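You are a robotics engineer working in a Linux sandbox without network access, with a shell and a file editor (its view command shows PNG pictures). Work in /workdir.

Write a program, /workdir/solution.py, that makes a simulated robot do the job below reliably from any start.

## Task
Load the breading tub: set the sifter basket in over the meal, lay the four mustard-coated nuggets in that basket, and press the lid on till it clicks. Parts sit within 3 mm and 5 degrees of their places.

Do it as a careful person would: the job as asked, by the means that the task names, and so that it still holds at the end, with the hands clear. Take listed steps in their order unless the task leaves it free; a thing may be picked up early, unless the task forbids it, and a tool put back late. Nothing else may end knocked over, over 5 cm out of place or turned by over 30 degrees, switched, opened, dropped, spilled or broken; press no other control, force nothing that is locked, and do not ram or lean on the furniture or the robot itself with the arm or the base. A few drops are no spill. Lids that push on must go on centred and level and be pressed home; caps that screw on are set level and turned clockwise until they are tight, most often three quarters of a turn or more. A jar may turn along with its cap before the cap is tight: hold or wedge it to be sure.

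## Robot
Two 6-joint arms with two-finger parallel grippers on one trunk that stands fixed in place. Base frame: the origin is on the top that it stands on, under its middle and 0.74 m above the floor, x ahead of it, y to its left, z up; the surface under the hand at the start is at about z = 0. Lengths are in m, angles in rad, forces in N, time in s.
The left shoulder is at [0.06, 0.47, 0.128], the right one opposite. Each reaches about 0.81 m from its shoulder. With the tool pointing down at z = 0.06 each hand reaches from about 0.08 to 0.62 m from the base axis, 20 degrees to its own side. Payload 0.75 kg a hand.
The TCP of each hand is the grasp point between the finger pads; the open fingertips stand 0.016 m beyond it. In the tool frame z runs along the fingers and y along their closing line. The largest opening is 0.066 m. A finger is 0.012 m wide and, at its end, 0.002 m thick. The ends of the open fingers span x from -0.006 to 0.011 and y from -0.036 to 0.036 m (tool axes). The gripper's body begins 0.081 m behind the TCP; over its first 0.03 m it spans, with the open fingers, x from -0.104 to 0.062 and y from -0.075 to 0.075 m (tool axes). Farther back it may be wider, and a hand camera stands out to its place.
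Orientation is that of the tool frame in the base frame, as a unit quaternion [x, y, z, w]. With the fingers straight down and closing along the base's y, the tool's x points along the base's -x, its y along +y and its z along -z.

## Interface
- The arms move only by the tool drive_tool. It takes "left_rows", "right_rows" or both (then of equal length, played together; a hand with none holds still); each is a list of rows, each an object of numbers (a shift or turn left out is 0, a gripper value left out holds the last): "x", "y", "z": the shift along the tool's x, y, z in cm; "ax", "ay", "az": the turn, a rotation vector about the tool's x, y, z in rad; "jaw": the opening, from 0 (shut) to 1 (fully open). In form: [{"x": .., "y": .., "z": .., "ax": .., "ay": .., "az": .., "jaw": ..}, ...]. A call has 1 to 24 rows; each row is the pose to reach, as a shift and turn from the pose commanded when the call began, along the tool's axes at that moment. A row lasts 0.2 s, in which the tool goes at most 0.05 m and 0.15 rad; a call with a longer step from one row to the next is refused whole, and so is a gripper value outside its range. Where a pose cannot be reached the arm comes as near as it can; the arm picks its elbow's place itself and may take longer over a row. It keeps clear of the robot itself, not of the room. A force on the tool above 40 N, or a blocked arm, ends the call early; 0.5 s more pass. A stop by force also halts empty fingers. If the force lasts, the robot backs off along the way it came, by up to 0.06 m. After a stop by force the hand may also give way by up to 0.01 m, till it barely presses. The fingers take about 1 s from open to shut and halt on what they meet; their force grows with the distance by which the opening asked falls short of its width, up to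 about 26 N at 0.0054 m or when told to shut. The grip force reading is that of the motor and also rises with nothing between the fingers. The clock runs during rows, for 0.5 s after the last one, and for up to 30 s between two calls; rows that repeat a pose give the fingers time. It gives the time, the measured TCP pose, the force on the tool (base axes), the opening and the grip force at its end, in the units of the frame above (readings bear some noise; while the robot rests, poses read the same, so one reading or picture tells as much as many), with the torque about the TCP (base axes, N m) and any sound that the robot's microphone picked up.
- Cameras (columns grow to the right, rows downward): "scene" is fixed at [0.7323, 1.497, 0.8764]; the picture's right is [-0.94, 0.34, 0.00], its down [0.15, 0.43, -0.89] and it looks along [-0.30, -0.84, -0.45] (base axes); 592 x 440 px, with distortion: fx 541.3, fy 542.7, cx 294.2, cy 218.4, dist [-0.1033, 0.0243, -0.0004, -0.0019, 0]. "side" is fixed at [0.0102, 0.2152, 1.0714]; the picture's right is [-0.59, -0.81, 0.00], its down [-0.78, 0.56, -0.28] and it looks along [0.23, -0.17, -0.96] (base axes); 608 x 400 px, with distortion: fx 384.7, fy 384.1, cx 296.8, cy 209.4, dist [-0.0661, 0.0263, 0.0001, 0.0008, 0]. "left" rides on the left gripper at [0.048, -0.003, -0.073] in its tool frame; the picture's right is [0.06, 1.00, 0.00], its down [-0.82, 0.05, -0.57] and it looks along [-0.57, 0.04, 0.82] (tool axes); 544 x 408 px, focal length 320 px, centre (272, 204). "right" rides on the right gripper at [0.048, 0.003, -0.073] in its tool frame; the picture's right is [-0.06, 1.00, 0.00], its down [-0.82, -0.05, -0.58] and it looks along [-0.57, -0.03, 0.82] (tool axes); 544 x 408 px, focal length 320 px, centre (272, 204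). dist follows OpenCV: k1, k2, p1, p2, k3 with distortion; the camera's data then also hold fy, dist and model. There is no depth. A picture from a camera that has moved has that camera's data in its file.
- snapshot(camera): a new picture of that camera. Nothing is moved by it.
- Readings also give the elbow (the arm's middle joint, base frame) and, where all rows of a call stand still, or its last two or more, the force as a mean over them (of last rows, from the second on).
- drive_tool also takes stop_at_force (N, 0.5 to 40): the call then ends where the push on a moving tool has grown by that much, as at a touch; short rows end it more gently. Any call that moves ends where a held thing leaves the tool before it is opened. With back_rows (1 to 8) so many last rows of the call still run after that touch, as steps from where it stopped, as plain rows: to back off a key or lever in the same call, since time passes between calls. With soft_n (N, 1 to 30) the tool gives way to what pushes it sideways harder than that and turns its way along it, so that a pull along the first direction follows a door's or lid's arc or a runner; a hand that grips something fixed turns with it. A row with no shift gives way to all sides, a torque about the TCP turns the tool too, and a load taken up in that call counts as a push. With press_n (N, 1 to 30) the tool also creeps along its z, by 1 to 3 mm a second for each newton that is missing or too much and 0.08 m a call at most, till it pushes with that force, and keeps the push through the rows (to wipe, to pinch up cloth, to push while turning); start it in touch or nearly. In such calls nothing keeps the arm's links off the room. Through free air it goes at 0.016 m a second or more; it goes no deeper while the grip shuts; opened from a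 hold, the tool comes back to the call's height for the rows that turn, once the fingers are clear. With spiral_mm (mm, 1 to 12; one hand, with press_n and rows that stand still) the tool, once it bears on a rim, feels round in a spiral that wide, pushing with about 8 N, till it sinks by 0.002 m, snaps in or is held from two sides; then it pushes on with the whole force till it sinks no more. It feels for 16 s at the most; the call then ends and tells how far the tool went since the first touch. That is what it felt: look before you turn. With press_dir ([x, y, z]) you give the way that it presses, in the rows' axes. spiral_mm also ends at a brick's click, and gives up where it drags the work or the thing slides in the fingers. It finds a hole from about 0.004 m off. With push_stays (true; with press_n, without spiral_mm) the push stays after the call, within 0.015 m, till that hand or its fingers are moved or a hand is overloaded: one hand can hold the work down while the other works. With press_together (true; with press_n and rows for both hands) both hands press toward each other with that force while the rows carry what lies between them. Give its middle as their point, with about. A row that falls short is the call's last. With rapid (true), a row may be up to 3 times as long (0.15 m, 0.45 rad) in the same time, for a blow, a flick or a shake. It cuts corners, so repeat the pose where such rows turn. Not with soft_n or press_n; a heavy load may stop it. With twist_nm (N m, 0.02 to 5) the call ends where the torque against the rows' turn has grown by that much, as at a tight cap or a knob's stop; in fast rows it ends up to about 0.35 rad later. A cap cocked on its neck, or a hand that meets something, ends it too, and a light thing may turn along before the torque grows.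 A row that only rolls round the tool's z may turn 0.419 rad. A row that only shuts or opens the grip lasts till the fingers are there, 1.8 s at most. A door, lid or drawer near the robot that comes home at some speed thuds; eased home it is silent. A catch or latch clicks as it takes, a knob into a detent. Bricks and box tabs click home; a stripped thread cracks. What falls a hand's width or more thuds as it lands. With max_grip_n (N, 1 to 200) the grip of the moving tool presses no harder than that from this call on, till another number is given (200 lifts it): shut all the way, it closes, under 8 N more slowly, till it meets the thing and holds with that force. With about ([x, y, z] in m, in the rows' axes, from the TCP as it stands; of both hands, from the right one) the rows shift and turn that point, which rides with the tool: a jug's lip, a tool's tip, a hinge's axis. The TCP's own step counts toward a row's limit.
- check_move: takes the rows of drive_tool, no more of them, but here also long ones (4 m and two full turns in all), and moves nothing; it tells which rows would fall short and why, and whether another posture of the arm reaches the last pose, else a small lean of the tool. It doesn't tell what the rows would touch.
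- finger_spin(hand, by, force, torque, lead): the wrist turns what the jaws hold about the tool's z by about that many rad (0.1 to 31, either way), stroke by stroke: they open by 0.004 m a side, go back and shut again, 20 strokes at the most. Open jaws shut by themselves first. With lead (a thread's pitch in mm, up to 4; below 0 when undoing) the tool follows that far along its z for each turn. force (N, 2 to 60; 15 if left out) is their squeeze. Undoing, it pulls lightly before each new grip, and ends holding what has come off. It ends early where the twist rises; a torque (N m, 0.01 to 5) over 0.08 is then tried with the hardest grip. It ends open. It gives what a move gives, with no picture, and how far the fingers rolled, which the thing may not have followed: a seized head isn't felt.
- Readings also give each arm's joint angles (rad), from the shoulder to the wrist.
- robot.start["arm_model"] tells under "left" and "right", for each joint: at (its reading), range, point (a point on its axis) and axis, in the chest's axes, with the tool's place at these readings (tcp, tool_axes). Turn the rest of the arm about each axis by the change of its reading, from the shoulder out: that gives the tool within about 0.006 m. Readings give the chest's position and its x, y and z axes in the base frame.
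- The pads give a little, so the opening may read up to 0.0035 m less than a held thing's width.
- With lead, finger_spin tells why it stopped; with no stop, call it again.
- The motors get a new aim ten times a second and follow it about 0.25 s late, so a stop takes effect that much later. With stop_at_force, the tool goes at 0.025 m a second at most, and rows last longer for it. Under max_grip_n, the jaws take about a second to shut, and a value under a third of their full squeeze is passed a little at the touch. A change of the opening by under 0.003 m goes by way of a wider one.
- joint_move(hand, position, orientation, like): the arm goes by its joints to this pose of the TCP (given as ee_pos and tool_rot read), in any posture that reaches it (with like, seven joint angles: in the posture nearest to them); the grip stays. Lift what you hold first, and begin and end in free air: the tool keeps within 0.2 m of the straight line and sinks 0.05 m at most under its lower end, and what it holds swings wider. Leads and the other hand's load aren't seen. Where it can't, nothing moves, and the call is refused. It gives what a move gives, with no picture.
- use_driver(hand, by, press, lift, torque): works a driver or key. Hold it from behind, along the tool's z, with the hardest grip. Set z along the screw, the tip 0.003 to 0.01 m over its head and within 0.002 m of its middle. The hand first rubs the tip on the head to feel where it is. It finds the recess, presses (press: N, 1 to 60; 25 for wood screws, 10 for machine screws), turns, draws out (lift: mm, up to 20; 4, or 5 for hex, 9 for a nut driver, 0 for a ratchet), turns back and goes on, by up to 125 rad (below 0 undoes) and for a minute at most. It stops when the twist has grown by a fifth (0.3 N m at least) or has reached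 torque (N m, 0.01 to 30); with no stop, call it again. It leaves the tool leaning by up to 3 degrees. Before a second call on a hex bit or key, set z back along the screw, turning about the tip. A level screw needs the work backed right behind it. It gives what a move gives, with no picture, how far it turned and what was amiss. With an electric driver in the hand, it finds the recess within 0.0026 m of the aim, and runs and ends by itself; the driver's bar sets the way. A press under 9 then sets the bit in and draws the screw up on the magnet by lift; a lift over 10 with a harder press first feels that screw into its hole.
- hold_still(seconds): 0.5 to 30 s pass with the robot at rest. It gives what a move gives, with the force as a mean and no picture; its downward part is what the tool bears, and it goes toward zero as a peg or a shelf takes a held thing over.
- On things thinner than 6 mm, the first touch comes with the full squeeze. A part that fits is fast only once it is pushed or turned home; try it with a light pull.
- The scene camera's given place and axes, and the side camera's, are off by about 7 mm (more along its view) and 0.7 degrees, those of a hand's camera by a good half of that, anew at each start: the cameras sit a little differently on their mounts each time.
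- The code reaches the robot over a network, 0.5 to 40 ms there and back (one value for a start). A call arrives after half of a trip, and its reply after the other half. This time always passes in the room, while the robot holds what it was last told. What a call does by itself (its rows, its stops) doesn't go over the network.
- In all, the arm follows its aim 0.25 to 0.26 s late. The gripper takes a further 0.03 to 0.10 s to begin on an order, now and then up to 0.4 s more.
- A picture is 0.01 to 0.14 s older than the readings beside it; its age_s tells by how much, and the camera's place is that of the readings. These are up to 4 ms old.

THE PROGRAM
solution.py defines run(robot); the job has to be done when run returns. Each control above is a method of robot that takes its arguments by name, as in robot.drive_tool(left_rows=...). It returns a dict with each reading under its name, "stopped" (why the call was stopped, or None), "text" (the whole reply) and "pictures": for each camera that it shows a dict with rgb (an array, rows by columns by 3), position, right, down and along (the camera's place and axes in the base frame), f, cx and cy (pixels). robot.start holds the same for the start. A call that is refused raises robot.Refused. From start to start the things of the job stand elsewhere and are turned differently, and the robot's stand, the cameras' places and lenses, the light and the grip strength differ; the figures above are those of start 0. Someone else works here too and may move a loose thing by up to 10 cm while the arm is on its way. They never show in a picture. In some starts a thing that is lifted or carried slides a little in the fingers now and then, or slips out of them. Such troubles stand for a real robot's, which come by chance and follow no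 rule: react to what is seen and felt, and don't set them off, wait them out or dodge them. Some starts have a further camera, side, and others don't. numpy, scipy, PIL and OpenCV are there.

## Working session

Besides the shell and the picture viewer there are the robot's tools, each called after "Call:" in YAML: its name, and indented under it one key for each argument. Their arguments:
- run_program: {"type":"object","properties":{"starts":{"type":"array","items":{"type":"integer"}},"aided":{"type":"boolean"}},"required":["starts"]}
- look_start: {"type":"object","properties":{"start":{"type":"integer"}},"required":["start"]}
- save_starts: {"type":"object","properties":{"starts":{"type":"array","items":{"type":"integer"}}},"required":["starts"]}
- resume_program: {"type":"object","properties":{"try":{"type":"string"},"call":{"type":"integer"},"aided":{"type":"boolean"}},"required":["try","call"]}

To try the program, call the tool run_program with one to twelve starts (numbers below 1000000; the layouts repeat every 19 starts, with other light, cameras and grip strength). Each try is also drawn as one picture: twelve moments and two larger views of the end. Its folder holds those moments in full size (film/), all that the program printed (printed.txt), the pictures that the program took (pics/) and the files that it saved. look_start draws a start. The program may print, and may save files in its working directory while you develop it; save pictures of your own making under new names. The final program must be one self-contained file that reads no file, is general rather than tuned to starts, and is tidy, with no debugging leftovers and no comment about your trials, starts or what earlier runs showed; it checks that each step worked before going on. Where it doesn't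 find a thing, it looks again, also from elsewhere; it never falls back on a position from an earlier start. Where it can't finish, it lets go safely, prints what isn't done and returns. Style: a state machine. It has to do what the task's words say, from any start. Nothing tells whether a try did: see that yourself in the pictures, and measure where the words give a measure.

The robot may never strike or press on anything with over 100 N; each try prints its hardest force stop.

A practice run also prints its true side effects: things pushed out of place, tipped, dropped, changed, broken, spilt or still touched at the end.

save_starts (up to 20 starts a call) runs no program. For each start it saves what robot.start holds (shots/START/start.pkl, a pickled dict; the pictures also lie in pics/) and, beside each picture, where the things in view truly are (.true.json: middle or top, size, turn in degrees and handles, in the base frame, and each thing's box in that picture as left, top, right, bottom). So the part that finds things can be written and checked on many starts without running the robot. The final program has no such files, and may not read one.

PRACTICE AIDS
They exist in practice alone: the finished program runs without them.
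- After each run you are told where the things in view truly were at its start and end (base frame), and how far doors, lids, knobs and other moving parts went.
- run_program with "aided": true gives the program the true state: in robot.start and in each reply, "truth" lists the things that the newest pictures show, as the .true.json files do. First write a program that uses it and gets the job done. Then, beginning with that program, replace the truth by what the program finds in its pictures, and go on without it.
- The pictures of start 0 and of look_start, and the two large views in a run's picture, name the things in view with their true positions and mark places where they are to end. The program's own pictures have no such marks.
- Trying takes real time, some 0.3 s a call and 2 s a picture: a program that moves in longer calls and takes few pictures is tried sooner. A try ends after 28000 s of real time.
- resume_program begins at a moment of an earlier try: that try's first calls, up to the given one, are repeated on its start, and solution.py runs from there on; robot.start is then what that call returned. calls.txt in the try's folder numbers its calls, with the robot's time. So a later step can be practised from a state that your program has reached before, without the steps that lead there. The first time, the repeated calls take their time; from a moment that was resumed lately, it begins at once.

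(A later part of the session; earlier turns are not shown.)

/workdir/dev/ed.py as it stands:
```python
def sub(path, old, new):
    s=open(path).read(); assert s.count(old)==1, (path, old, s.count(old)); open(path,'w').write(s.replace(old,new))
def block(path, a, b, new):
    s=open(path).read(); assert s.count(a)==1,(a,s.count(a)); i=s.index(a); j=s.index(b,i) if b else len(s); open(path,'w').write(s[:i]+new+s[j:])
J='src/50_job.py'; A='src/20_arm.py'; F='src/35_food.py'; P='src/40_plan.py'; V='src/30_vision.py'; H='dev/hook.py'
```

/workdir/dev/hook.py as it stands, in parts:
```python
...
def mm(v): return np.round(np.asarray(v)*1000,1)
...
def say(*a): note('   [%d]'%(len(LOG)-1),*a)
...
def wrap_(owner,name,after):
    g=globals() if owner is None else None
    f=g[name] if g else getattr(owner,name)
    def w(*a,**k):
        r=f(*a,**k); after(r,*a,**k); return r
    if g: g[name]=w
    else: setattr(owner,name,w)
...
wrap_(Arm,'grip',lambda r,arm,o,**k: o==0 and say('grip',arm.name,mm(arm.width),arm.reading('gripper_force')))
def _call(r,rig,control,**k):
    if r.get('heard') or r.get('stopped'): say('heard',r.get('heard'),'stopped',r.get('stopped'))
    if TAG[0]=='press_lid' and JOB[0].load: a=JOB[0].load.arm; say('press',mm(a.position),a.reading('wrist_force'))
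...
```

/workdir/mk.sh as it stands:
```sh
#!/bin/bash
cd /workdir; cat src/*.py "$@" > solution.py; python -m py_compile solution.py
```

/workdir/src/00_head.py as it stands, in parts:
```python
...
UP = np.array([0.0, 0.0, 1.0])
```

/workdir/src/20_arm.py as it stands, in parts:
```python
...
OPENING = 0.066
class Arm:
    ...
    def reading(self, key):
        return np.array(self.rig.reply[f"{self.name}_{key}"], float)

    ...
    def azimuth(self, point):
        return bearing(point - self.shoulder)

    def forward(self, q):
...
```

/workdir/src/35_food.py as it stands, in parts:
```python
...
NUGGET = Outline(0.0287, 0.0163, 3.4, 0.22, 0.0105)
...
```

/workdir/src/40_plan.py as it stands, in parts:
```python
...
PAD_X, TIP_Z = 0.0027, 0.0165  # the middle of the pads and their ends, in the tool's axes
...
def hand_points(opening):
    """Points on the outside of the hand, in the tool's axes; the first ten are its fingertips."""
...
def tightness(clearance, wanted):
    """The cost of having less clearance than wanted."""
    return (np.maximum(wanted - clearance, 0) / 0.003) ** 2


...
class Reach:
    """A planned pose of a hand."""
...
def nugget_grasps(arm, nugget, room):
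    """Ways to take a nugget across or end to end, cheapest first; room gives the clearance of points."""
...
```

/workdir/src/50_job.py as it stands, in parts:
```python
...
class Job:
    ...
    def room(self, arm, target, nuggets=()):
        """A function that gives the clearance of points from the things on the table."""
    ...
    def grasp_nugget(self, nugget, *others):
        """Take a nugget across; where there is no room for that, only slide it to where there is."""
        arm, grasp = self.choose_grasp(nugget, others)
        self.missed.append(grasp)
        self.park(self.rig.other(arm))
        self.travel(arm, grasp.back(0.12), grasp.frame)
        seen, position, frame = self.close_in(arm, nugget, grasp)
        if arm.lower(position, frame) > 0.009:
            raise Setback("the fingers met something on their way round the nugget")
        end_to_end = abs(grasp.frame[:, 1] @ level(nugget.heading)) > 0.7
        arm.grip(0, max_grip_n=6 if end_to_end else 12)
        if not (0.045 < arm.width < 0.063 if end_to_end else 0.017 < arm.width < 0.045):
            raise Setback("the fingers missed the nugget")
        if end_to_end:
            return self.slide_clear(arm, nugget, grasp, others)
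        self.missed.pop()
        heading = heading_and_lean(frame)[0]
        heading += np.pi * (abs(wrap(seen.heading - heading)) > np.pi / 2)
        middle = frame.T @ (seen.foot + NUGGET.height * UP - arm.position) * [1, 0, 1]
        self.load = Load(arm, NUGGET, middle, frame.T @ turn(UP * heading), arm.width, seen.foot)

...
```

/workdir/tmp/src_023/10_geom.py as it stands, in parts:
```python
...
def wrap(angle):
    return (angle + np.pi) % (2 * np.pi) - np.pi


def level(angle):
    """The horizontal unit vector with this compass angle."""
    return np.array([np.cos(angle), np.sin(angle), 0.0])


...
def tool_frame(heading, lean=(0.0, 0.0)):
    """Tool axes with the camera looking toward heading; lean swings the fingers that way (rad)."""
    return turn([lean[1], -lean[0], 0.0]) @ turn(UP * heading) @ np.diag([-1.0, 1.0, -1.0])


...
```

View /workdir/tmp/a.png

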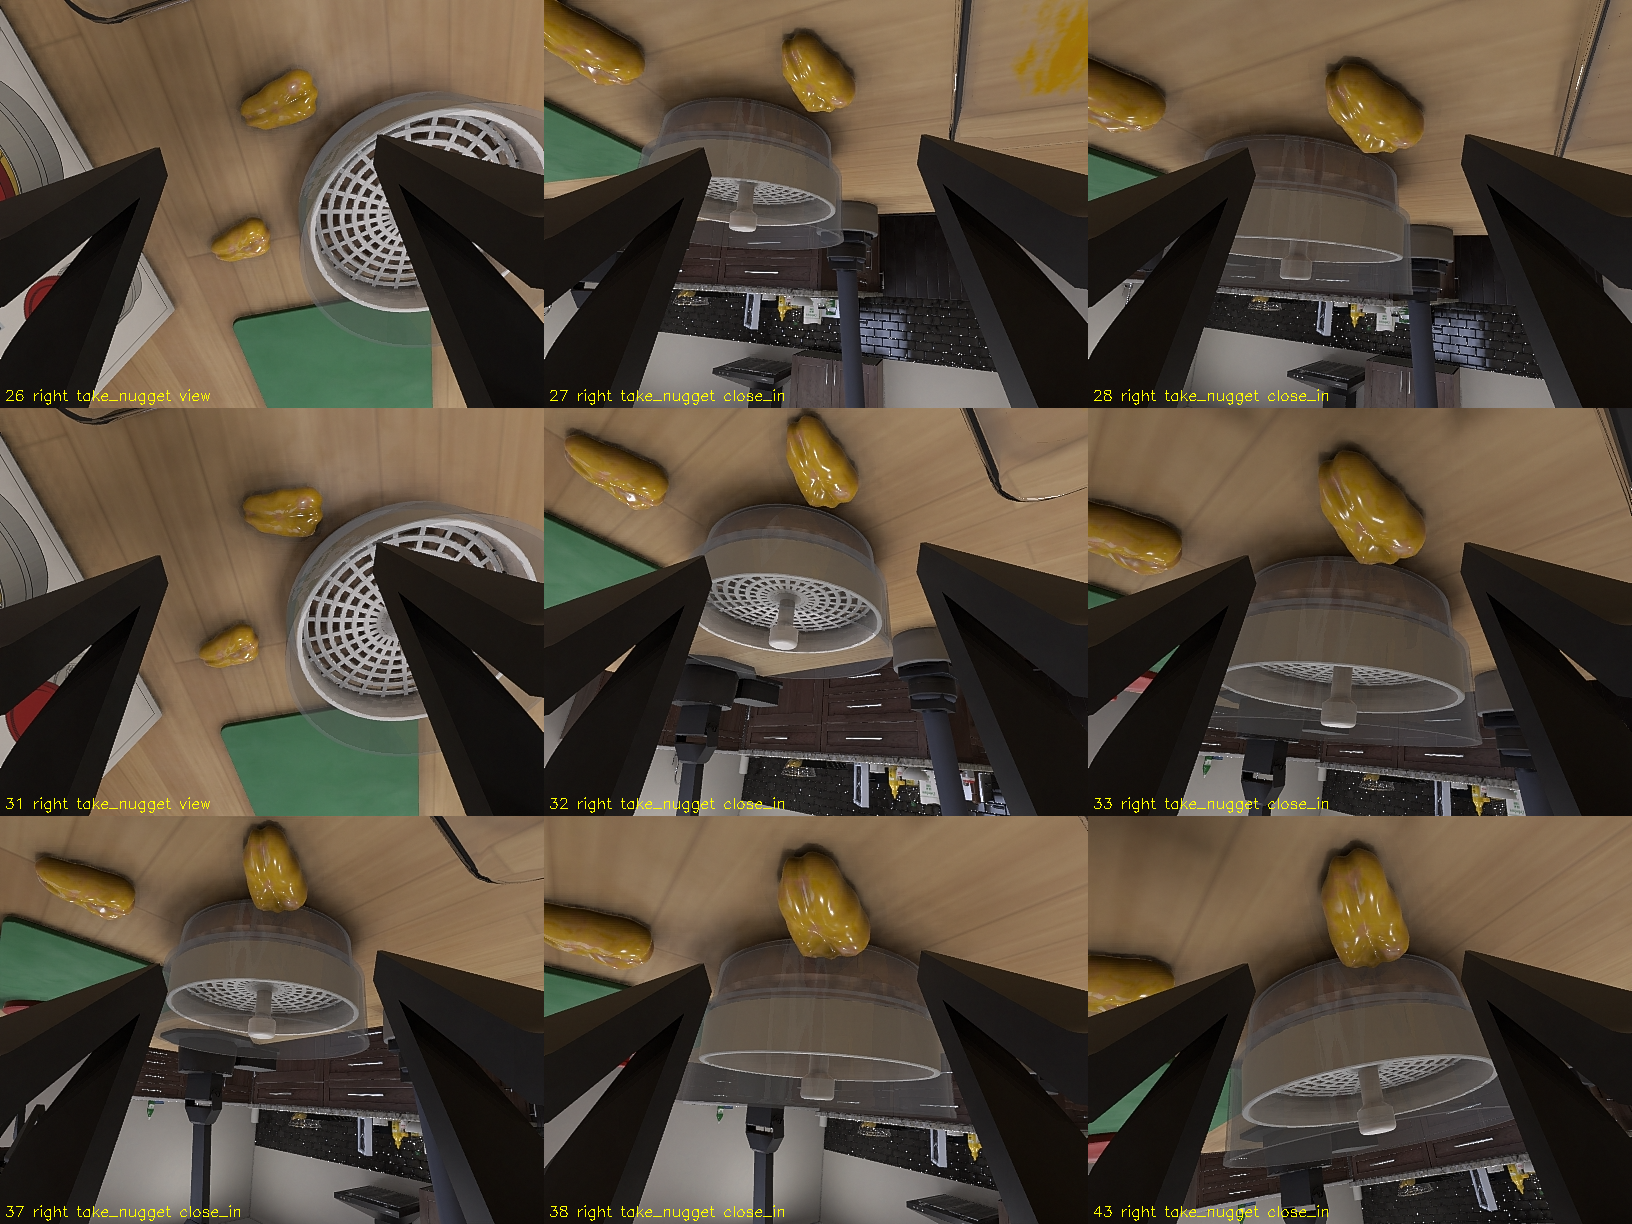

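```bash
cd /workdir && python - <<'E'
exec(open('dev/ed.py').read())
sub(J,"""        self.missed.pop()
        heading = heading_and_lean""","""        if arm.width > 0.029:  # a narrower grip is on its tapered end and may not hold
            self.missed.pop()
        heading = heading_and_lean""")
sub(H,"def _call(r,rig","""def _drive(r,arm,aims,*a,**k):
    f=sys._getframe(2); n=[]
    while f: n.append(f.f_code.co_name); f=f.f_back
    if 'slide_clear' in n: say('  slid',len(aims),mm(arm.position),'aim',mm(arm.forward(aims[-1])[0]),'w',mm(arm.width),arm.reading('wrist_force'))
wrap_(Arm,'drive',_drive)
def _call(r,rig""")
E
./mk.sh dev/hook.py; grep -n -A3 "^24[0-9] \|^1[0-9][0-9] 25[0-9]" runs/024_start98/calls.txt | awk '$2>250 && $2<260' | head -12
```

```text
183:183 250.8 s drive_tool
184:184 252.1 s drive_tool
185:185 253.5 s drive_tool
186:186 255.4 s drive_tool
187:187 255.6 s check_move
188:188 256.8 s drive_tool
189:189 258.3 s hold_still
190:190 259.1 s joint_move
```

Call:
run_program:
  starts: [117,108]
  aided: true

```text
start 117: the program ran to its end; ended at 526 s after 365 calls; force stops 0; side effects: none; picture: runs/025_start117/film.png
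truly, at the start (base frame, m): breading tub middle [0.386, -0.116, 0.046], turned 73.0 degrees; sifter basket middle [0.363, 0.121, 0.032], turned 164.0 degrees; mustard-coated catfish nugget middle [0.29, -0.283, 0.016], turned 58.0 degrees; mustard-coated catfish nugget middle [0.294, -0.361, 0.016], turned 0.0 degrees; mustard-coated catfish nugget middle [0.383, -0.486, 0.011], turned 7.0 degrees; mustard-coated catfish nugget middle [0.475, -0.284, 0.011], turned 172.0 degrees; breading tub lid middle [0.312, 0.417, 0.026], turned 141.0 degrees; green drying board middle [0.359, 0.241, 0.004], turned -91.0 degrees; square glass dish middle [0.355, -0.355, 0.014], turned -90.0 degrees; breading tub leaflet middle [0.615, -0.095, 0.133], turned -90.0 degrees
truly, at the end (base frame, m): breading tub middle [0.386, -0.115, 0.046], turned 73.0 degrees; sifter basket middle [0.386, -0.115, 0.062], turned 124.0 degrees; mustard-coated catfish nugget middle [0.43, -0.111, 0.053], turned 31.0 degrees; mustard-coated catfish nugget middle [0.386, -0.068, 0.053], turned -44.0 degrees; mustard-coated catfish nugget middle [0.342, -0.117, 0.053], turned 130.0 degrees; mustard-coated catfish nugget middle [0.393, -0.16, 0.053], turned -122.0 degrees; breading tub lid middle [0.386, -0.115, 0.104], turned 65.0 degrees; square glass dish middle [0.354, -0.356, 0.014], turned -90.0 degrees; green drying board middle [0.359, 0.241, 0.004], turned -91.0 degrees; breading tub leaflet middle [0.615, -0.095, 0.133], turned -90.0 degrees
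[6 t=29] TAKE_BASKET: the basket isn't where it was
[48 t=259] LAY_NUGGET: the basket isn't where it was
pictures 84 cpu 78

start 108: the program ran to its end; ended at 502 s after 345 calls; force stops 0; side effects: none; picture: runs/025_start108/film.png
truly, at the start (base frame, m): breading tub middle [0.264, 0.024, 0.046], turned -178.0 degrees; sifter basket middle [0.232, 0.269, 0.031], turned 0.0 degrees; mustard-coated catfish nugget middle [0.284, -0.108, 0.011], turned -80.0 degrees; mustard-coated catfish nugget middle [0.221, -0.324, 0.011], turned 159.0 degrees; mustard-coated catfish nugget middle [0.411, 0.04, 0.011], turned -76.0 degrees; mustard-coated catfish nugget middle [0.325, -0.386, 0.011], turned 59.0 degrees; breading tub lid middle [0.343, 0.49, 0.028], turned 11.0 degrees; green drying board middle [0.347, 0.345, 0.004], turned -90.0 degrees; square glass dish middle [0.355, -0.255, 0.014], turned -90.0 degrees; breading tub leaflet middle [0.607, -0.099, 0.133], turned -89.0 degrees
truly, at the end (base frame, m): breading tub middle [0.263, 0.024, 0.046], turned -178.0 degrees; sifter basket middle [0.264, 0.022, 0.062], turned -14.0 degrees; mustard-coated catfish nugget middle [0.308, 0.045, 0.053], turned -29.0 degrees; mustard-coated catfish nugget middle [0.238, 0.05, 0.053], turned -160.0 degrees; mustard-coated catfish nugget middle [0.293, -0.015, 0.053], turned 11.0 degrees; mustard-coated catfish nugget middle [0.229, -0.008, 0.053], turned 165.0 degrees; breading tub lid middle [0.263, 0.024, 0.104], turned -61.0 degrees; green drying board middle [0.347, 0.345, 0.004], turned -90.0 degrees; square glass dish middle [0.358, -0.254, 0.014], turned -89.0 degrees; breading tub leaflet middle [0.607, -0.099, 0.133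], turned -89.0 degrees
[45 t=275] TAKE_NUGGET: the fingers met something on their way round the nugget
pictures 78 cpu 78
```

```bash
cd /workdir && grep -h -B2 -A9 "slide \[" runs/025_start117/trace.txt runs/025_start108/trace.txt | cut -c1-150; grep -B12 -A3 "!!" runs/025_start117/trace.txt | tail -17 | cut -c1-150; grep -B8 "!!" runs/025_start108/trace.txt | cut -c1-150; grep laid runs/025_start108/trace.txt | tail -3 | cut -c1-170
```

```text
   [56] lower right short 2.6 miss [0.3 1.2 2.6] [1.5 0.5 2.9]
   [56] grip right 47.7 4.8
   [56] slide [ 0.  22.9  0. ]
   [56]   slid 5 [ 478.2 -258.6   30.6] aim [ 480.6 -251.7   36.4] w 36.1 [-6.5 -5.3  2.4]
   [56]   slid 3 [ 476.8 -255.4   28.8] aim [ 480.6 -251.7   36.4] w 66.0 [-3.8 -2.   0.4]
   [56]   slid 5 [ 477.1 -254.3   88.7] aim [ 480.4 -251.8  110. ] w 66.0 [-0.1 -0.3 -3.8]
   [56]   slid 6 [ 476.3 -254.8  160.7] aim [ 478.2 -255.1  180.6] w 66.0 [-2.2 -1.3 -3.8]
TAKE_NUGGET t=340 cpu 48
   [57] nuggets_outside ['[ 482.5 -279.5] -105 s1.33']
   [57] dish [ 368.  -353.5] 0 s0.52
   [58] nuggets_outside ['[ 479.5 -278.5] -100 s1.51']
   [58] refit [ 360.5 -355. ] 1 s0.50
--
   [60] lower right short 0.0 miss [-0.9 -0.9 -2.5] [3.2 2.6 1.7]
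   [60] grip right 55.9 4.2
   [60] slide [ 4.  22.5  0. ]
   [60]   slid 5 [ 477.3 -260.3   25.7] aim [ 480.1 -253.4   32. ] w 52.2 [-7.  -4.8  1.6]
   [60]   slid 3 [ 476.8 -257.4   24.9] aim [ 480.1 -253.4   32. ] w 65.9 [-7.8 -5.   0. ]
   [60]   slid 5 [ 477.1 -256.    85. ] aim [ 480.8 -253.   106.4] w 65.9 [-0.7 -0.9 -3. ]
   [60]   slid 6 [ 476.5 -256.   160.7] aim [ 477.1 -253.4  181.1] w 65.9 [-1.7 -0.7 -3.7]
TAKE_NUGGET t=379 cpu 53
   [61] nuggets_outside ['[ 485.5 -269. ] -105 s1.31']
   [61] dish [ 368.  -353.5] 0 s0.56
   [62] nuggets_outside ['[ 481.5 -268. ] -100 s1.76']
   [62] refit [ 360.5 -353.5] 0 s0.45
--
   [25] lower right short 0.0 miss [-1.  -0.5  0.1] [0.9 0.5 2.6]
   [25] grip right 59.2 4.6
   [25] slide [-94.  -34.2   0. ]
   [25]   slid 10 [ 220.  -131.8   22.1] aim [ 219.9 -128.    32. ] w 59.2 [ 3.7  4.4 -3.3]
   [25]   slid 5 [ 190.6 -142.8   22. ] aim [ 190.2 -139.8   30.7] w 59.2 [ 3.2  5.  -2.9]
   [25]   slid 3 [ 189.9 -143.1   22.5] aim [ 190.2 -139.8   30.7] w 65.9 [ 2.   5.6 -2.2]
   [25]   slid 5 [ 188.2 -142.1   83.5] aim [ 191.2 -136.2   96.3] w 65.9 [ 1.3  0.2 -4.5]
   [25]   slid 6 [ 188.  -141.7  160.3] aim [ 189.8 -138.4  173. ] w 65.9 [ 0.8 -0.1 -3.6]
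TAKE_NUGGET t=121 cpu 17
   [26] nuggets_outside ['[ 203.5 -128. ] 0 s1.59', '[ 329.5 -369.5] 150 s1.47']
   [26] dish [ 363.5 -242.5] -2 s0.60
   [27] nuggets_outside ['[ 188.5 -129. ] 5 s1.87']
--
   [43] refit [ 365. -349.] 1 s0.68
   [43] grasp right [ 313.3 -287.7   27. ] head -36 lean [-19.4  22.9] open 42 clear 5.2 cost 8.5
   [44] close_in ['[ 295.5 -287.5] 150 s1.26']
   [45] close_in ['[ 291.5 -286.5] 150 s1.27']
   [45] lower right short 0.0 miss [0.2 0.7 0.6] [1.4 0.3 2.7]
   [45] grip right 34.1 10.4
LAY_NUGGET t=240 cpu 34
   [46] look_past_nugget ['[0. 3.] 7 s0.98']
   [46] place [ 45.  -14.4  37.1] head -59 lean [ 5.6 21.6] open 45 clear 7.7 cost 2.7
   [47] look_past_nugget ['[1. 3.] 7 s0.94']
   [47] lay_nugget basket none
   [48] tub [ 392.3 -115.1   -0.4] 0.60 ['basket'] [ 0.3 -0.2 -0.9] tilt 0.5 true [ 0.  0. 38.] 0 laid ['43@-176 s1.03', '48@95 s1.01']
!! LAY_NUGGET: the basket isn't where it was
RECOVER t=259 cpu 40
LAY_NUGGET t=264 cpu 40
   [49] look_past_nugget ['[-4.  1.] 7 s0.96']
   [42] nuggets_outside []
   [42] dish [ 363.5 -242.5] -2 s0.59
   [43] nuggets_outside ['[ 222.5 -313.5] -115 s1.75']
   [43] refit [ 360.5 -247. ] -2 s0.62
   [43] grasp right [ 219.9 -318.    22.1] head 42 lean [14.5 13.1] open 56 clear 8.0 cost 4.3
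   [44] close_in ['[ 222.5 -313.5] -115 s1.00']
   [45] close_in ['[ 222.5 -315.5] -115 s0.92']
   [45] lower right short 9.5 miss [-0.8 -1.3  9.5] [-7.1 -3.1 15.1]
!! TAKE_NUGGET: the fingers met something on their way round the nugget
   [54] tub [270.6  25.9  -0.6] 0.88 ['basket'] [-0.1 -0.7 -0.6] tilt 0.8 true [ 0. -1. 38.] 0 laid ['50@34 s1.07', '38@138 s0.92', '48@-133 s0.90']
   [65] tub [268.3  26.   -0.3] 0.96 ['basket'] [ 0.6 -1.7 -0.6] tilt 0.9 true [ 0. -2. 38.] 0 laid ['50@33 s1.08', '47@-46 s1.03', '38@138 s0.93', '48@-133 s0.91']
   [77] tub [270.5  26.5  -1.9] 0.00 ['basket', 'lid'] [ 0.6 -1.7 -0.6] tilt 0.9 true [ 1. -2. 38.] 0 laid ['50@33 s1.08', '47@-46 s1.03', '38@138 s0.93', '48@-133 s0.91'
```

```bash
cd /workdir && python - <<'E'
exec(open('dev/ed.py').read())
block(P,"def nugget_grasps(","def roomier_shifts",'''def nugget_grasps(arm, nugget, room):
    """Ways to take a nugget across or end to end, cheapest first; room gives the clearance of points.

    Its ends are low, so end to end both fingertips have to be near the ground."""
    ways = []
    across = itertools.product((0, 2), (0, 0.2, -0.2, 0.4, -0.4), (0.066, 0.056, 0.048, 0.042))
    for quarter, twist, opening in [*across, (1, 0, 0.066), (3, 0, 0.066)]:
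        heading = nugget.heading + quarter * np.pi / 2 + twist
        if quarter % 2:
            width, tips, slides, rolls, extra = 0.056, 0.002, [0.0], [0.0], 4.5
        else:
            width, tips, slides, rolls, extra = 0.03, 0.004, [-0.003, -0.01, 0.004], [0.0, 0.12, -0.12], 0.0
        play = (opening - width - 0.012 * abs(twist)) / 2
        hand = hand_points(opening) - [PAD_X, 0, 0]
        for pitch, roll in itertools.product(np.arange(-4, 5) * 0.17, rolls):
            frame = tool_frame(heading, (pitch * level(heading) + roll * level(heading + np.pi / 2))[:2])
            points = hand @ frame.T
            lift = (tips - NUGGET.height - points[:10, 2].min()) / frame[2, 2]
            middles = nugget.foot + NUGGET.height * UP + np.outer(slides, level(nugget.heading)) + lift * frame[:, 2]
            for slide, middle, clearance in zip(slides, middles, room(middles[:, None] + points).min(1)):
                tight = tightness(clearance, 0.009) + 3 * tightness(clearance, 0.0055) + tightness(play, 0.011) / 2
                awkward = ((pitch / 0.4) ** 2 + (roll / 0.11) ** 2 + (twist / 0.25) ** 2
                           + ((slide + 0.003) / 0.008) ** 2 + (wrap(heading - arm.azimuth(middle)) / 2.2) ** 2)
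                cost = tight + awkward + extra + 10 * (OPENING - opening)
                ways.append(Reach(cost, middle - PAD_X * frame[:, 0], frame, opening, clearance))
    return sorted(ways, key=lambda way: way.cost)


''')
E
./mk.sh && (python dev/g1.py 0 1 2 3 4 5 6 7 8 9 > tmp/g_b0.txt & python dev/g1.py 10 11 12 13 14 15 16 17 18 > tmp/g_b1.txt; wait) ; cat tmp/g_b0.txt tmp/g_b1.txt | grep "END\|NONE\|^3" | cut -c1-230
```

```text
1  | [ 401. -121.] r END o66 cl9.3 c6.9 lean10 n0 slide [11. 10.] | [ 412. -111.] r x o42 cl3.0 c10.2 lean12 n0
2  | [ 229. -341.] r END o66 cl8.4 c7.0 lean10 n1 slide [-42.   7.] | [ 187. -334.] r x o66 cl14.5 c0.1 lean0 n1
3  | [ 290. -283.] r x o48 cl6.3 c5.2 lean21 n0
3  | [ 475. -284.] r END o66 cl0.3 c25.4 lean10 n0 slide [ 0. 35.] | [ 475. -249.] r x o66 cl5.6 c3.0 lean10 n0
5  | [ 326. -225.] r END o66 cl-1.3 c34.4 lean10 n0 slide [-100.    0.] | [ 226. -225.] r x o66 cl12.4 c1.1 lean10 n0
6  | [ 178. -388.] r END o66 cl11.5 c6.8 lean10 n1 slide [-40.  70.] | [ 138. -318.] r x o66 cl13.6 c0.3 lean10 n2
7  | [ 235. -319.] r END o66 cl8.2 c7.0 lean10 n0 slide [-43.   0.] | [ 192. -319.] r x o66 cl9.4 c0.1 lean0 n1
7  | [ 490. -232.] r END o66 cl12.0 c6.9 lean10 n0 slide [11. 10.] | [ 501. -222.] r x o42 cl8.0 c2.0 lean0 n0
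9  | [ 365. -380.] r END o66 cl9.0 c7.2 lean10 n0 slide [ 0. 28.] | [ 365. -352.] r x o66 cl9.1 c0.0 lean0 n0
9  | [ 260. -178.] r END o66 cl7.9 c7.8 lean19 n0 slide [-37.  22.] | [ 223. -156.] r x o66 cl10.7 c0.3 lean10 n0
13  | [ 283. -108.] r END o66 cl9.3 c6.9 lean10 n0 slide [-94. -34.] | [ 189. -142.] r x o66 cl11.8 c0.4 lean10 n0
15  | [ 179. -447.] r END o66 cl3.1 c13.0 lean19 n1 slide [ 17. -98.] | [ 196. -545.] r x o66 cl15.9 c1.5 lean19 n2
17  | [ 469. -473.] r END o66 cl9.2 c6.9 lean10 n0 slide [ -7. -42.] | [ 462. -515.] r x o66 cl11.7 c0.5 lean10 n0
18  | [ 177. -283.] r END o66 cl11.6 c7.0 lean10 n1 slide [-35.   0.] | [ 142. -283.] r x o66 cl9.4 c0.0 lean0 n1
```

```bash
cd /workdir && python - <<'E'
exec(open('dev/ed.py').read())
sub(P,"0.056, 0.002, [0.0], [0.0], 4.5","0.056, 0.002, [0.0], [0.0, 0.04, -0.04], 4.5")
E
./mk.sh && python dev/g1.py 3 5 15 | grep END | cut -c1-230; ./mk.sh dev/hook.py
```

```text
3  | [ 475. -284.] r END o66 cl1.3 c20.7 lean10 n0 slide [ 0. 35.] | [ 475. -249.] r x o66 cl5.6 c3.0 lean10 n0
5  | [ 326. -225.] r END o66 cl-0.1 c26.6 lean10 n0 slide [-100.    0.] | [ 226. -225.] r x o66 cl12.4 c1.1 lean10 n0
15  | [ 179. -447.] r END o66 cl4.6 c10.0 lean20 n1 slide [ 17. -98.] | [ 196. -545.] r x o66 cl15.9 c1.5 lean19 n2
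```

Call:
run_program:
  starts: [136,100,110,87,88,90,92,93]
  aided: true

```text
start 136: the program ran to its end; ended at 407 s after 286 calls; force stops 0; side effects: none; picture: runs/026_start136/film.png
truly, at the start (base frame, m): breading tub middle [0.386, -0.116, 0.046], turned 73.0 degrees; sifter basket middle [0.363, 0.121, 0.032], turned 164.0 degrees; mustard-coated catfish nugget middle [0.29, -0.283, 0.016], turned 58.0 degrees; mustard-coated catfish nugget middle [0.294, -0.361, 0.016], turned 0.0 degrees; mustard-coated catfish nugget middle [0.383, -0.486, 0.011], turned 7.0 degrees; mustard-coated catfish nugget middle [0.475, -0.284, 0.011], turned 172.0 degrees; breading tub lid middle [0.312, 0.417, 0.026], turned 141.0 degrees; square glass dish middle [0.355, -0.355, 0.014], turned -90.0 degrees; green drying board middle [0.359, 0.241, 0.004], turned -91.0 degrees; breading tub leaflet middle [0.615, -0.095, 0.133], turned -90.0 degrees
truly, at the end (base frame, m): breading tub middle [0.387, -0.118, 0.046], turned 73.0 degrees; sifter basket middle [0.387, -0.118, 0.062], turned 129.0 degrees; mustard-coated catfish nugget middle [0.431, -0.114, 0.053], turned 31.0 degrees; mustard-coated catfish nugget middle [0.387, -0.07, 0.053], turned -46.0 degrees; mustard-coated catfish nugget middle [0.341, -0.12, 0.053], turned 133.0 degrees; mustard-coated catfish nugget middle [0.39, -0.165, 0.053], turned 158.0 degrees; breading tub lid middle [0.387, -0.118, 0.104], turned 68.0 degrees; square glass dish middle [0.355, -0.355, 0.014], turned -90.0 degrees; green drying board middle [0.359, 0.241, 0.004], turned -91.0 degrees; breading tub leaflet middle [0.615, -0.095, 0.133], turned -90.0 degrees
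pictures 67 cpu 68

start 100: the program ran to its end; ended at 537 s after 378 calls; force stops 0; side effects: none; picture: runs/026_start100/film.png
truly, at the start (base frame, m): breading tub middle [0.355, -0.095, 0.046], turned -90.0 degrees; sifter basket middle [0.308, 0.122, 0.032], turned 91.0 degrees; mustard-coated catfish nugget middle [0.326, -0.225, 0.011], turned 73.0 degrees; mustard-coated catfish nugget middle [0.502, -0.506, 0.011], turned -167.0 degrees; mustard-coated catfish nugget middle [0.291, -0.319, 0.016], turned 41.0 degrees; mustard-coated catfish nugget middle [0.311, -0.501, 0.011], turned -160.0 degrees; breading tub lid middle [0.281, 0.382, 0.027], turned 54.0 degrees; square glass dish middle [0.355, -0.355, 0.014], turned -90.0 degrees; breading tub leaflet middle [0.599, -0.118, 0.133], turned -90.0 degrees; green drying board middle [0.351, 0.247, 0.004], turned -87.0 degrees
truly, at the end (base frame, m): breading tub middle [0.356, -0.096, 0.046], turned -90.0 degrees; sifter basket middle [0.354, -0.095, 0.062], turned 63.0 degrees; mustard-coated catfish nugget middle [0.395, -0.088, 0.053], turned 133.0 degrees; mustard-coated catfish nugget middle [0.348, -0.052, 0.053], turned -137.0 degrees; mustard-coated catfish nugget middle [0.36, -0.14, 0.053], turned 150.0 degrees; mustard-coated catfish nugget middle [0.314, -0.102, 0.053], turned -52.0 degrees; breading tub lid middle [0.356, -0.096, 0.104], turned -4.0 degrees; square glass dish middle [0.355, -0.355, 0.014], turned -90.0 degrees; green drying board middle [0.351, 0.247, 0.004], turned -87.0 degrees; breading tub leaflet middle [0.599, -0.118, 0.133], turned -90.0 degrees
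[38 t=205] LAY_NUGGET: the right hand was stopped in row 6 (right hand): the held thing left the tool; the commanded pose is now the measured one
[43 t=246] LAY_NUGGET: the right hand was stopped in row 5 (right hand): the held thing left the tool; the commanded pose is now the measured one
[56 t=333] TAKE_NUGGET: the nugget isn't where it was
pictures 86 cpu 73

start 110: the program ran to its end; ended at 452 s after 334 calls; force stops 0; side effects: none; picture: runs/026_start110/film.png
truly, at the start (base frame, m): breading tub middle [0.332, -0.094, 0.046], turned 83.0 degrees; sifter basket middle [0.213, 0.147, 0.032], turned -75.0 degrees; mustard-coated catfish nugget middle [0.153, -0.056, 0.011], turned 115.0 degrees; mustard-coated catfish nugget middle [0.3, -0.293, 0.016], turned -111.0 degrees; mustard-coated catfish nugget middle [0.447, -0.385, 0.011], turned 172.0 degrees; mustard-coated catfish nugget middle [0.179, -0.447, 0.011], turned -175.0 degrees; breading tub lid middle [0.325, 0.422, 0.028], turned -127.0 degrees; square glass dish middle [0.305, -0.355, 0.014], turned -90.0 degrees; breading tub leaflet middle [0.566, -0.086, 0.133], turned -92.0 degrees; green drying board middle [0.299, 0.283, 0.004], turned -86.0 degrees
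truly, at the end (base frame, m): breading tub middle [0.334, -0.097, 0.046], turned 85.0 degrees; sifter basket middle [0.334, -0.098, 0.062], turned -92.0 degrees; mustard-coated catfish nugget middle [0.341, -0.145, 0.053], turned 166.0 degrees; mustard-coated catfish nugget middle [0.326, -0.052, 0.053], turned -41.0 degrees; mustard-coated catfish nugget middle [0.378, -0.089, 0.053], turned 139.0 degrees; mustard-coated catfish nugget middle [0.294, -0.106, 0.053], turned -52.0 degrees; breading tub lid middle [0.334, -0.097, 0.104], turned 163.0 degrees; square glass dish middle [0.309, -0.358, 0.014], turned -87.0 degrees; green drying board middle [0.299, 0.283, 0.004], turned -86.0 degrees; breading tub leaflet middle [0.566, -0.086, 0.133], turned -92.0 degrees
[27 t=102] TAKE_NUGGET: the nugget isn't where it was
pictures 79 cpu 71

start 87: the program ran to its end; ended at 448 s after 313 calls; force stops 0; side effects: none; picture: runs/026_start87/film.png
truly, at the start (base frame, m): breading tub middle [0.191, -0.105, 0.046], turned -66.0 degrees; sifter basket middle [0.343, 0.152, 0.032], turned -94.0 degrees; mustard-coated catfish nugget middle [0.443, -0.201, 0.011], turned -130.0 degrees; mustard-coated catfish nugget middle [0.19, -0.353, 0.011], turned 134.0 degrees; mustard-coated catfish nugget middle [0.413, -0.071, 0.011], turned 164.0 degrees; mustard-coated catfish nugget middle [0.493, -0.403, 0.011], turned 89.0 degrees; breading tub lid middle [0.314, 0.42, 0.027], turned 61.0 degrees; green drying board middle [0.35, 0.257, 0.004], turned -94.0 degrees; square glass dish middle [0.355, -0.355, 0.014], turned -90.0 degrees; breading tub leaflet middle [0.607, -0.123, 0.133], turned -87.0 degrees
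truly, at the end (base frame, m): breading tub middle [0.191, -0.104, 0.046], turned -66.0 degrees; sifter basket middle [0.19, -0.104, 0.062], turned -135.0 degrees; mustard-coated catfish nugget middle [0.232, -0.08, 0.053], turned -31.0 degrees; mustard-coated catfish nugget middle [0.168, -0.069, 0.053], turned 168.0 degrees; mustard-coated catfish nugget middle [0.151, -0.129, 0.053], turned 157.0 degrees; mustard-coated catfish nugget middle [0.212, -0.142, 0.053], turned 166.0 degrees; breading tub lid middle [0.191, -0.104, 0.104], turned -9.0 degrees; square glass dish middle [0.355, -0.355, 0.014], turned -90.0 degrees; green drying board middle [0.35, 0.257, 0.004], turned -94.0 degrees; breading tub leaflet middle [0.607, -0.123, 0.133], turned -87.0 degrees
[8 t=51] TAKE_BASKET: the basket isn't where it was
pictures 77 cpu 70

start 88: the program ran to its end; ended at 416 s after 295 calls; force stops 0; side effects: none; picture: runs/026_start88/film.png
truly, at the start (base frame, m): breading tub middle [0.232, -0.132, 0.046], turned -177.0 degrees; sifter basket middle [0.271, 0.155, 0.032], turned 85.0 degrees; mustard-coated catfish nugget middle [0.451, -0.376, 0.011], turned -93.0 degrees; mustard-coated catfish nugget middle [0.312, -0.531, 0.011], turned -138.0 degrees; mustard-coated catfish nugget middle [0.376, -0.191, 0.011], turned -7.0 degrees; mustard-coated catfish nugget middle [0.175, -0.354, 0.011], turned -35.0 degrees; breading tub lid middle [0.333, 0.425, 0.027], turned -138.0 degrees; breading tub leaflet middle [0.561, -0.103, 0.133], turned -85.0 degrees; green drying board middle [0.3, 0.246, 0.004], turned -88.0 degrees; square glass dish middle [0.305, -0.355, 0.014], turned -90.0 degrees
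truly, at the end (base frame, m): breading tub middle [0.233, -0.133, 0.046], turned -177.0 degrees; sifter basket middle [0.232, -0.133, 0.062], turned 46.0 degrees; mustard-coated catfish nugget middle [0.245, -0.172, 0.053], turned -14.0 degrees; mustard-coated catfish nugget middle [0.192, -0.149, 0.053], turned -29.0 degrees; mustard-coated catfish nugget middle [0.276, -0.118, 0.053], turned -26.0 degrees; mustard-coated catfish nugget middle [0.213, -0.088, 0.053], turned 10.0 degrees; breading tub lid middle [0.233, -0.133, 0.104], turned 139.0 degrees; square glass dish middle [0.305, -0.355, 0.014], turned -90.0 degrees; green drying board middle [0.3, 0.246, 0.004], turned -88.0 degrees; breading tub leaflet middle [0.561, -0.103, 0.133], turned -85.0 degrees
[25 t=100] TAKE_NUGGET: the nugget isn't where it was
pictures 72 cpu 66

start 90: the program ran to its end; ended at 376 s after 276 calls; force stops 0; side effects: none; picture: runs/026_start90/film.png
truly, at the start (base frame, m): breading tub middle [0.254, -0.102, 0.046], turned 154.0 degrees; sifter basket middle [0.379, 0.245, 0.032], turned -90.0 degrees; mustard-coated catfish nugget middle [0.295, -0.286, 0.016], turned 121.0 degrees; mustard-coated catfish nugget middle [0.419, -0.532, 0.011], turned 42.0 degrees; mustard-coated catfish nugget middle [0.453, -0.203, 0.011], turned 88.0 degrees; mustard-coated catfish nugget middle [0.326, -0.422, 0.016], turned -139.0 degrees; breading tub lid middle [0.368, 0.454, 0.028], turned -94.0 degrees; square glass dish middle [0.355, -0.355, 0.014], turned -90.0 degrees; green drying board middle [0.353, 0.264, 0.004], turned -90.0 degrees; breading tub leaflet middle [0.612, -0.12, 0.133], turned -91.0 degrees
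truly, at the end (base frame, m): breading tub middle [0.254, -0.102, 0.046], turned 154.0 degrees; sifter basket middle [0.254, -0.102, 0.062], turned -124.0 degrees; mustard-coated catfish nugget middle [0.209, -0.117, 0.053], turned 147.0 degrees; mustard-coated catfish nugget middle [0.239, -0.061, 0.053], turned 165.0 degrees; mustard-coated catfish nugget middle [0.297, -0.082, 0.053], turned 153.0 degrees; mustard-coated catfish nugget middle [0.272, -0.145, 0.053], turned -134.0 degrees; breading tub lid middle [0.254, -0.102, 0.104], turned -159.0 degrees; square glass dish middle [0.355, -0.355, 0.014], turned -90.0 degrees; green drying board middle [0.353, 0.264, 0.004], turned -90.0 degrees; breading tub leaflet middle [0.612, -0.12, 0.133], turned -91.0 degrees
pictures 63 cpu 49

start 92: the program ran to its end; ended at 353 s after 263 calls; force stops 0; side effects: none; picture: runs/026_start92/film.png
truly, at the start (base frame, m): breading tub middle [0.271, -0.066, 0.046], turned 173.0 degrees; sifter basket middle [0.224, 0.175, 0.032], turned 17.0 degrees; mustard-coated catfish nugget middle [0.265, -0.263, 0.016], turned -82.0 degrees; mustard-coated catfish nugget middle [0.38, -0.442, 0.011], turned -74.0 degrees; mustard-coated catfish nugget middle [0.288, -0.343, 0.016], turned -50.0 degrees; mustard-coated catfish nugget middle [0.171, -0.233, 0.011], turned 94.0 degrees; breading tub lid middle [0.306, 0.486, 0.028], turned -68.0 degrees; breading tub leaflet middle [0.567, -0.014, 0.133], turned -88.0 degrees; square glass dish middle [0.305, -0.305, 0.014], turned -90.0 degrees; green drying board middle [0.311, 0.324, 0.004], turned -84.0 degrees
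truly, at the end (base frame, m): breading tub middle [0.27, -0.066, 0.046], turned 173.0 degrees; sifter basket middle [0.27, -0.067, 0.062], turned 9.0 degrees; mustard-coated catfish nugget middle [0.315, -0.058, 0.053], turned -98.0 degrees; mustard-coated catfish nugget middle [0.26, -0.025, 0.053], turned -106.0 degrees; mustard-coated catfish nugget middle [0.283, -0.104, 0.053], turned -35.0 degrees; mustard-coated catfish nugget middle [0.227, -0.076, 0.053], turned 150.0 degrees; breading tub lid middle [0.27, -0.066, 0.104], turned -141.0 degrees; green drying board middle [0.311, 0.324, 0.004], turned -84.0 degrees; square glass dish middle [0.305, -0.305, 0.014], turned -90.0 degrees
pictures 62 cpu 45

start 93: the program ran to its end; ended at 448 s after 318 calls; force stops 0; side effects: none; picture: runs/026_start93/film.png
truly, at the start (base frame, m): breading tub middle [0.257, -0.101, 0.046], turned 12.0 degrees; sifter basket middle [0.318, 0.125, 0.032], turned 8.0 degrees; mustard-coated catfish nugget middle [0.405, -0.383, 0.016], turned 84.0 degrees; mustard-coated catfish nugget middle [0.469, -0.473, 0.011], turned 157.0 degrees; mustard-coated catfish nugget middle [0.3, -0.348, 0.016], turned 95.0 degrees; mustard-coated catfish nugget middle [0.485, -0.382, 0.011], turned 90.0 degrees; breading tub lid middle [0.301, 0.398, 0.028], turned 92.0 degrees; square glass dish middle [0.353, -0.366, 0.014], turned -91.0 degrees; green drying board middle [0.336, 0.267, 0.004], turned -80.0 degrees; breading tub leaflet middle [0.612, -0.042, 0.133], turned -95.0 degrees
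truly, at the end (base frame, m): breading tub middle [0.255, -0.102, 0.046], turned 12.0 degrees; sifter basket middle [0.254, -0.103, 0.062], turned -3.0 degrees; mustard-coated catfish nugget middle [0.299, -0.093, 0.053], turned -123.0 degrees; mustard-coated catfish nugget middle [0.262, -0.145, 0.053], turned 145.0 degrees; mustard-coated catfish nugget middle [0.247, -0.06, 0.053], turned 162.0 degrees; mustard-coated catfish nugget middle [0.209, -0.112, 0.053], turned -109.0 degrees; breading tub lid middle [0.255, -0.102, 0.104], turned 45.0 degrees; square glass dish middle [0.353, -0.366, 0.014], turned -91.0 degrees; green drying board middle [0.336, 0.267, 0.004], turned -80.0 degrees
[24 t=97] TAKE_NUGGET: the nugget isn't where it was
pictures 73 cpu 68
```

```bash
cd /workdir; for s in 136 100 110 93; do echo == $s; grep -h "grasp \|slide \[\|slid 5\|slid 6\|slid 7\|slid 10\|grip right\|!!" runs/026_start$s/trace.txt | grep -v "w 6[56]" | cut -c1-130; done
```

```text
== 136
   [21] grasp right [ 390.5 -497.7   20.5] head -85 lean [-0.  0.] open 66 clear 13.3 cost 0.4
   [23] grip right 33.8 11.5
   [29] grasp right [ 311.9 -289.6   27.4] head -48 lean [-14.5  26.3] open 48 clear 6.0 cost 8.9
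   [31] grip right 34.6 10.0
   [37] grasp right [ 303.7 -356.2   28.3] head 85 lean [-7.7 -9.1] open 42 clear 7.4 cost 3.5
   [39] grip right 31.8 10.3
   [45] grasp right [ 481.1 -280.9   20.9] head 170 lean [-10.   -0.6] open 66 clear 0.6 cost 24.1
   [47] grip right 58.7 6.4
   [47] slide [ 0.  34.9  0. ]
   [47]   slid 7 [ 474.7 -246.7   20.5] aim [ 479.1 -242.3   29.1] w 58.7 [-8.1 -4.7 -0.6]
   [49] grasp right [ 483.5 -236.9   21.6] head 69 lean [3.6 9.1] open 66 clear 5.6 cost 3.0
   [51] grip right 35.5 9.5
== 100
   [24] grasp right [ 294.2 -325.7   25.5] head -50 lean [-0.  0.] open 48 clear 8.7 cost 1.6
   [26] grip right 34.3 9.9
   [32] grasp right [ 321.3 -222.4   19.6] head 75 lean [2.5 9.4] open 66 clear 3.0 cost 13.0
   [34] grip right 58.8 5.5
   [34] slide [-100.    0.    0.]
   [34]   slid 10 [ 258.7 -220.4   19.5] aim [ 259.5 -218.5   26.4] w 58.8 [ 4.3  3.1 -2.3]
   [34]   slid 5 [ 226.5 -221.9   21. ] aim [ 226.8 -219.5   26.3] w 58.8 [ 4.   3.8 -3. ]
   [36] grasp right [ 307.9 -494.2   20.5] head -70 lean [-0.  0.] open 66 clear 10.8 cost 0.3
   [38] grip right 33.9 8.8
!! LAY_NUGGET: the right hand was stopped in row 6 (right hand): the held thing left the tool; the commanded pose is now the measu
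   [41] grasp right [ 224.7 -224.8   21.6] head -4 lean [ 9.7 -0.6] open 66 clear 13.1 cost 1.0
   [43] grip right 33.9 10.1
!! LAY_NUGGET: the right hand was stopped in row 5 (right hand): the held thing left the tool; the commanded pose is now the measu
   [46] grasp right [ 218.1 -227.8   21.6] head -20 lean [ 9.2 -3.3] open 66 clear 8.4 cost 0.6
   [48] grip right 33.8 9.5
   [54] grasp right [ 305.9 -477.3   20.5] head -86 lean [-0.  0.] open 66 clear 7.9 cost 1.2
!! TAKE_NUGGET: the nugget isn't where it was
   [59] grasp right [ 498.9 -501.7   20.5] head -75 lean [-0.  0.] open 66 clear 9.9 cost 0.3
   [61] grip right 34.4 9.7
   [67] grasp right [ 309.4 -488.    20.3] head -64 lean [-8.7 17.4] open 56 clear 6.7 cost 3.0
   [69] grip right 33.6 9.8
== 110
   [25] grasp right [ 452.2 -390.    24.5] head 80 lean [-5.1 10.8] open 48 clear 5.9 cost 3.2
!! TAKE_NUGGET: the nugget isn't where it was
   [30] grasp right [ 315.9 -299.    28.3] head -20 lean [-6.8  9.8] open 42 clear 7.0 cost 4.4
   [32] grip right 30.6 9.6
   [38] grasp right [ 478.  -461.4   20.5] head 80 lean [-0.  0.] open 66 clear 8.8 cost 0.4
   [40] grip right 33.6 9.4
   [49] grasp right [ 188.6 -456.    18.3] head 5 lean [-19.4  -1.7] open 66 clear 4.6 cost 9.8
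   [51] grip right 59.1 7.5
   [51] slide [ 17.4 -98.5   0. ]
   [51]   slid 10 [ 198.  -516.5   19.3] aim [ 204.7 -519.2   21.5] w 59.1 [-3.4  2.8  2.1]
   [51]   slid 5 [ 202.5 -547.5   19.4] aim [ 208.6 -551.6   21.7] w 59.1 [-4.2  3.7  3. ]
   [53] grasp right [ 194.9 -558.1   20.3] head -74 lean [-5.5 18.7] open 66 clear 21.4 cost 1.5
   [55] grip right 33.6 9.8
   [62] grasp right [166.  -48.9  21.6] head 25 lean [8.8 4.1] open 66 clear 18.1 cost 0.3
   [64] grip right 33.7 10.3
== 93
   [22] grasp right [ 490.8 -387.7   21.6] head 5 lean [9.7 0.8] open 66 clear 10.7 cost 0.2
!! TAKE_NUGGET: the nugget isn't where it was
   [27] grasp right [ 413.3 -387.3   26.6] head -5 lean [ 9.7 -0.8] open 66 clear 14.2 cost 0.2
   [29] grip right 33.6 12.4
   [35] grasp right [ 310.1 -352.    25.5] head 10 lean [-0.  0.] open 66 clear 30.6 cost 0.0
   [37] grip right 33.6 12.3
   [43] grasp right [ 469.4 -481.1   21.5] head -20 lean [19.1 -4.5] open 66 clear 5.9 cost 8.6
   [45] grip right 59.6 4.8
   [45] slide [ -7.5 -42.4   0. ]
   [47] grasp right [ 463.3 -522.4   21.6] head 70 lean [3.3 9.2] open 66 clear 11.5 cost 0.6
   [49] grip right 33.4 12.4
   [55] grasp right [ 526.8 -423.7   21.6] head 5 lean [9.7 0.8] open 66 clear 10.7 cost 0.2
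   [57] grip right 32.3 12.1
```

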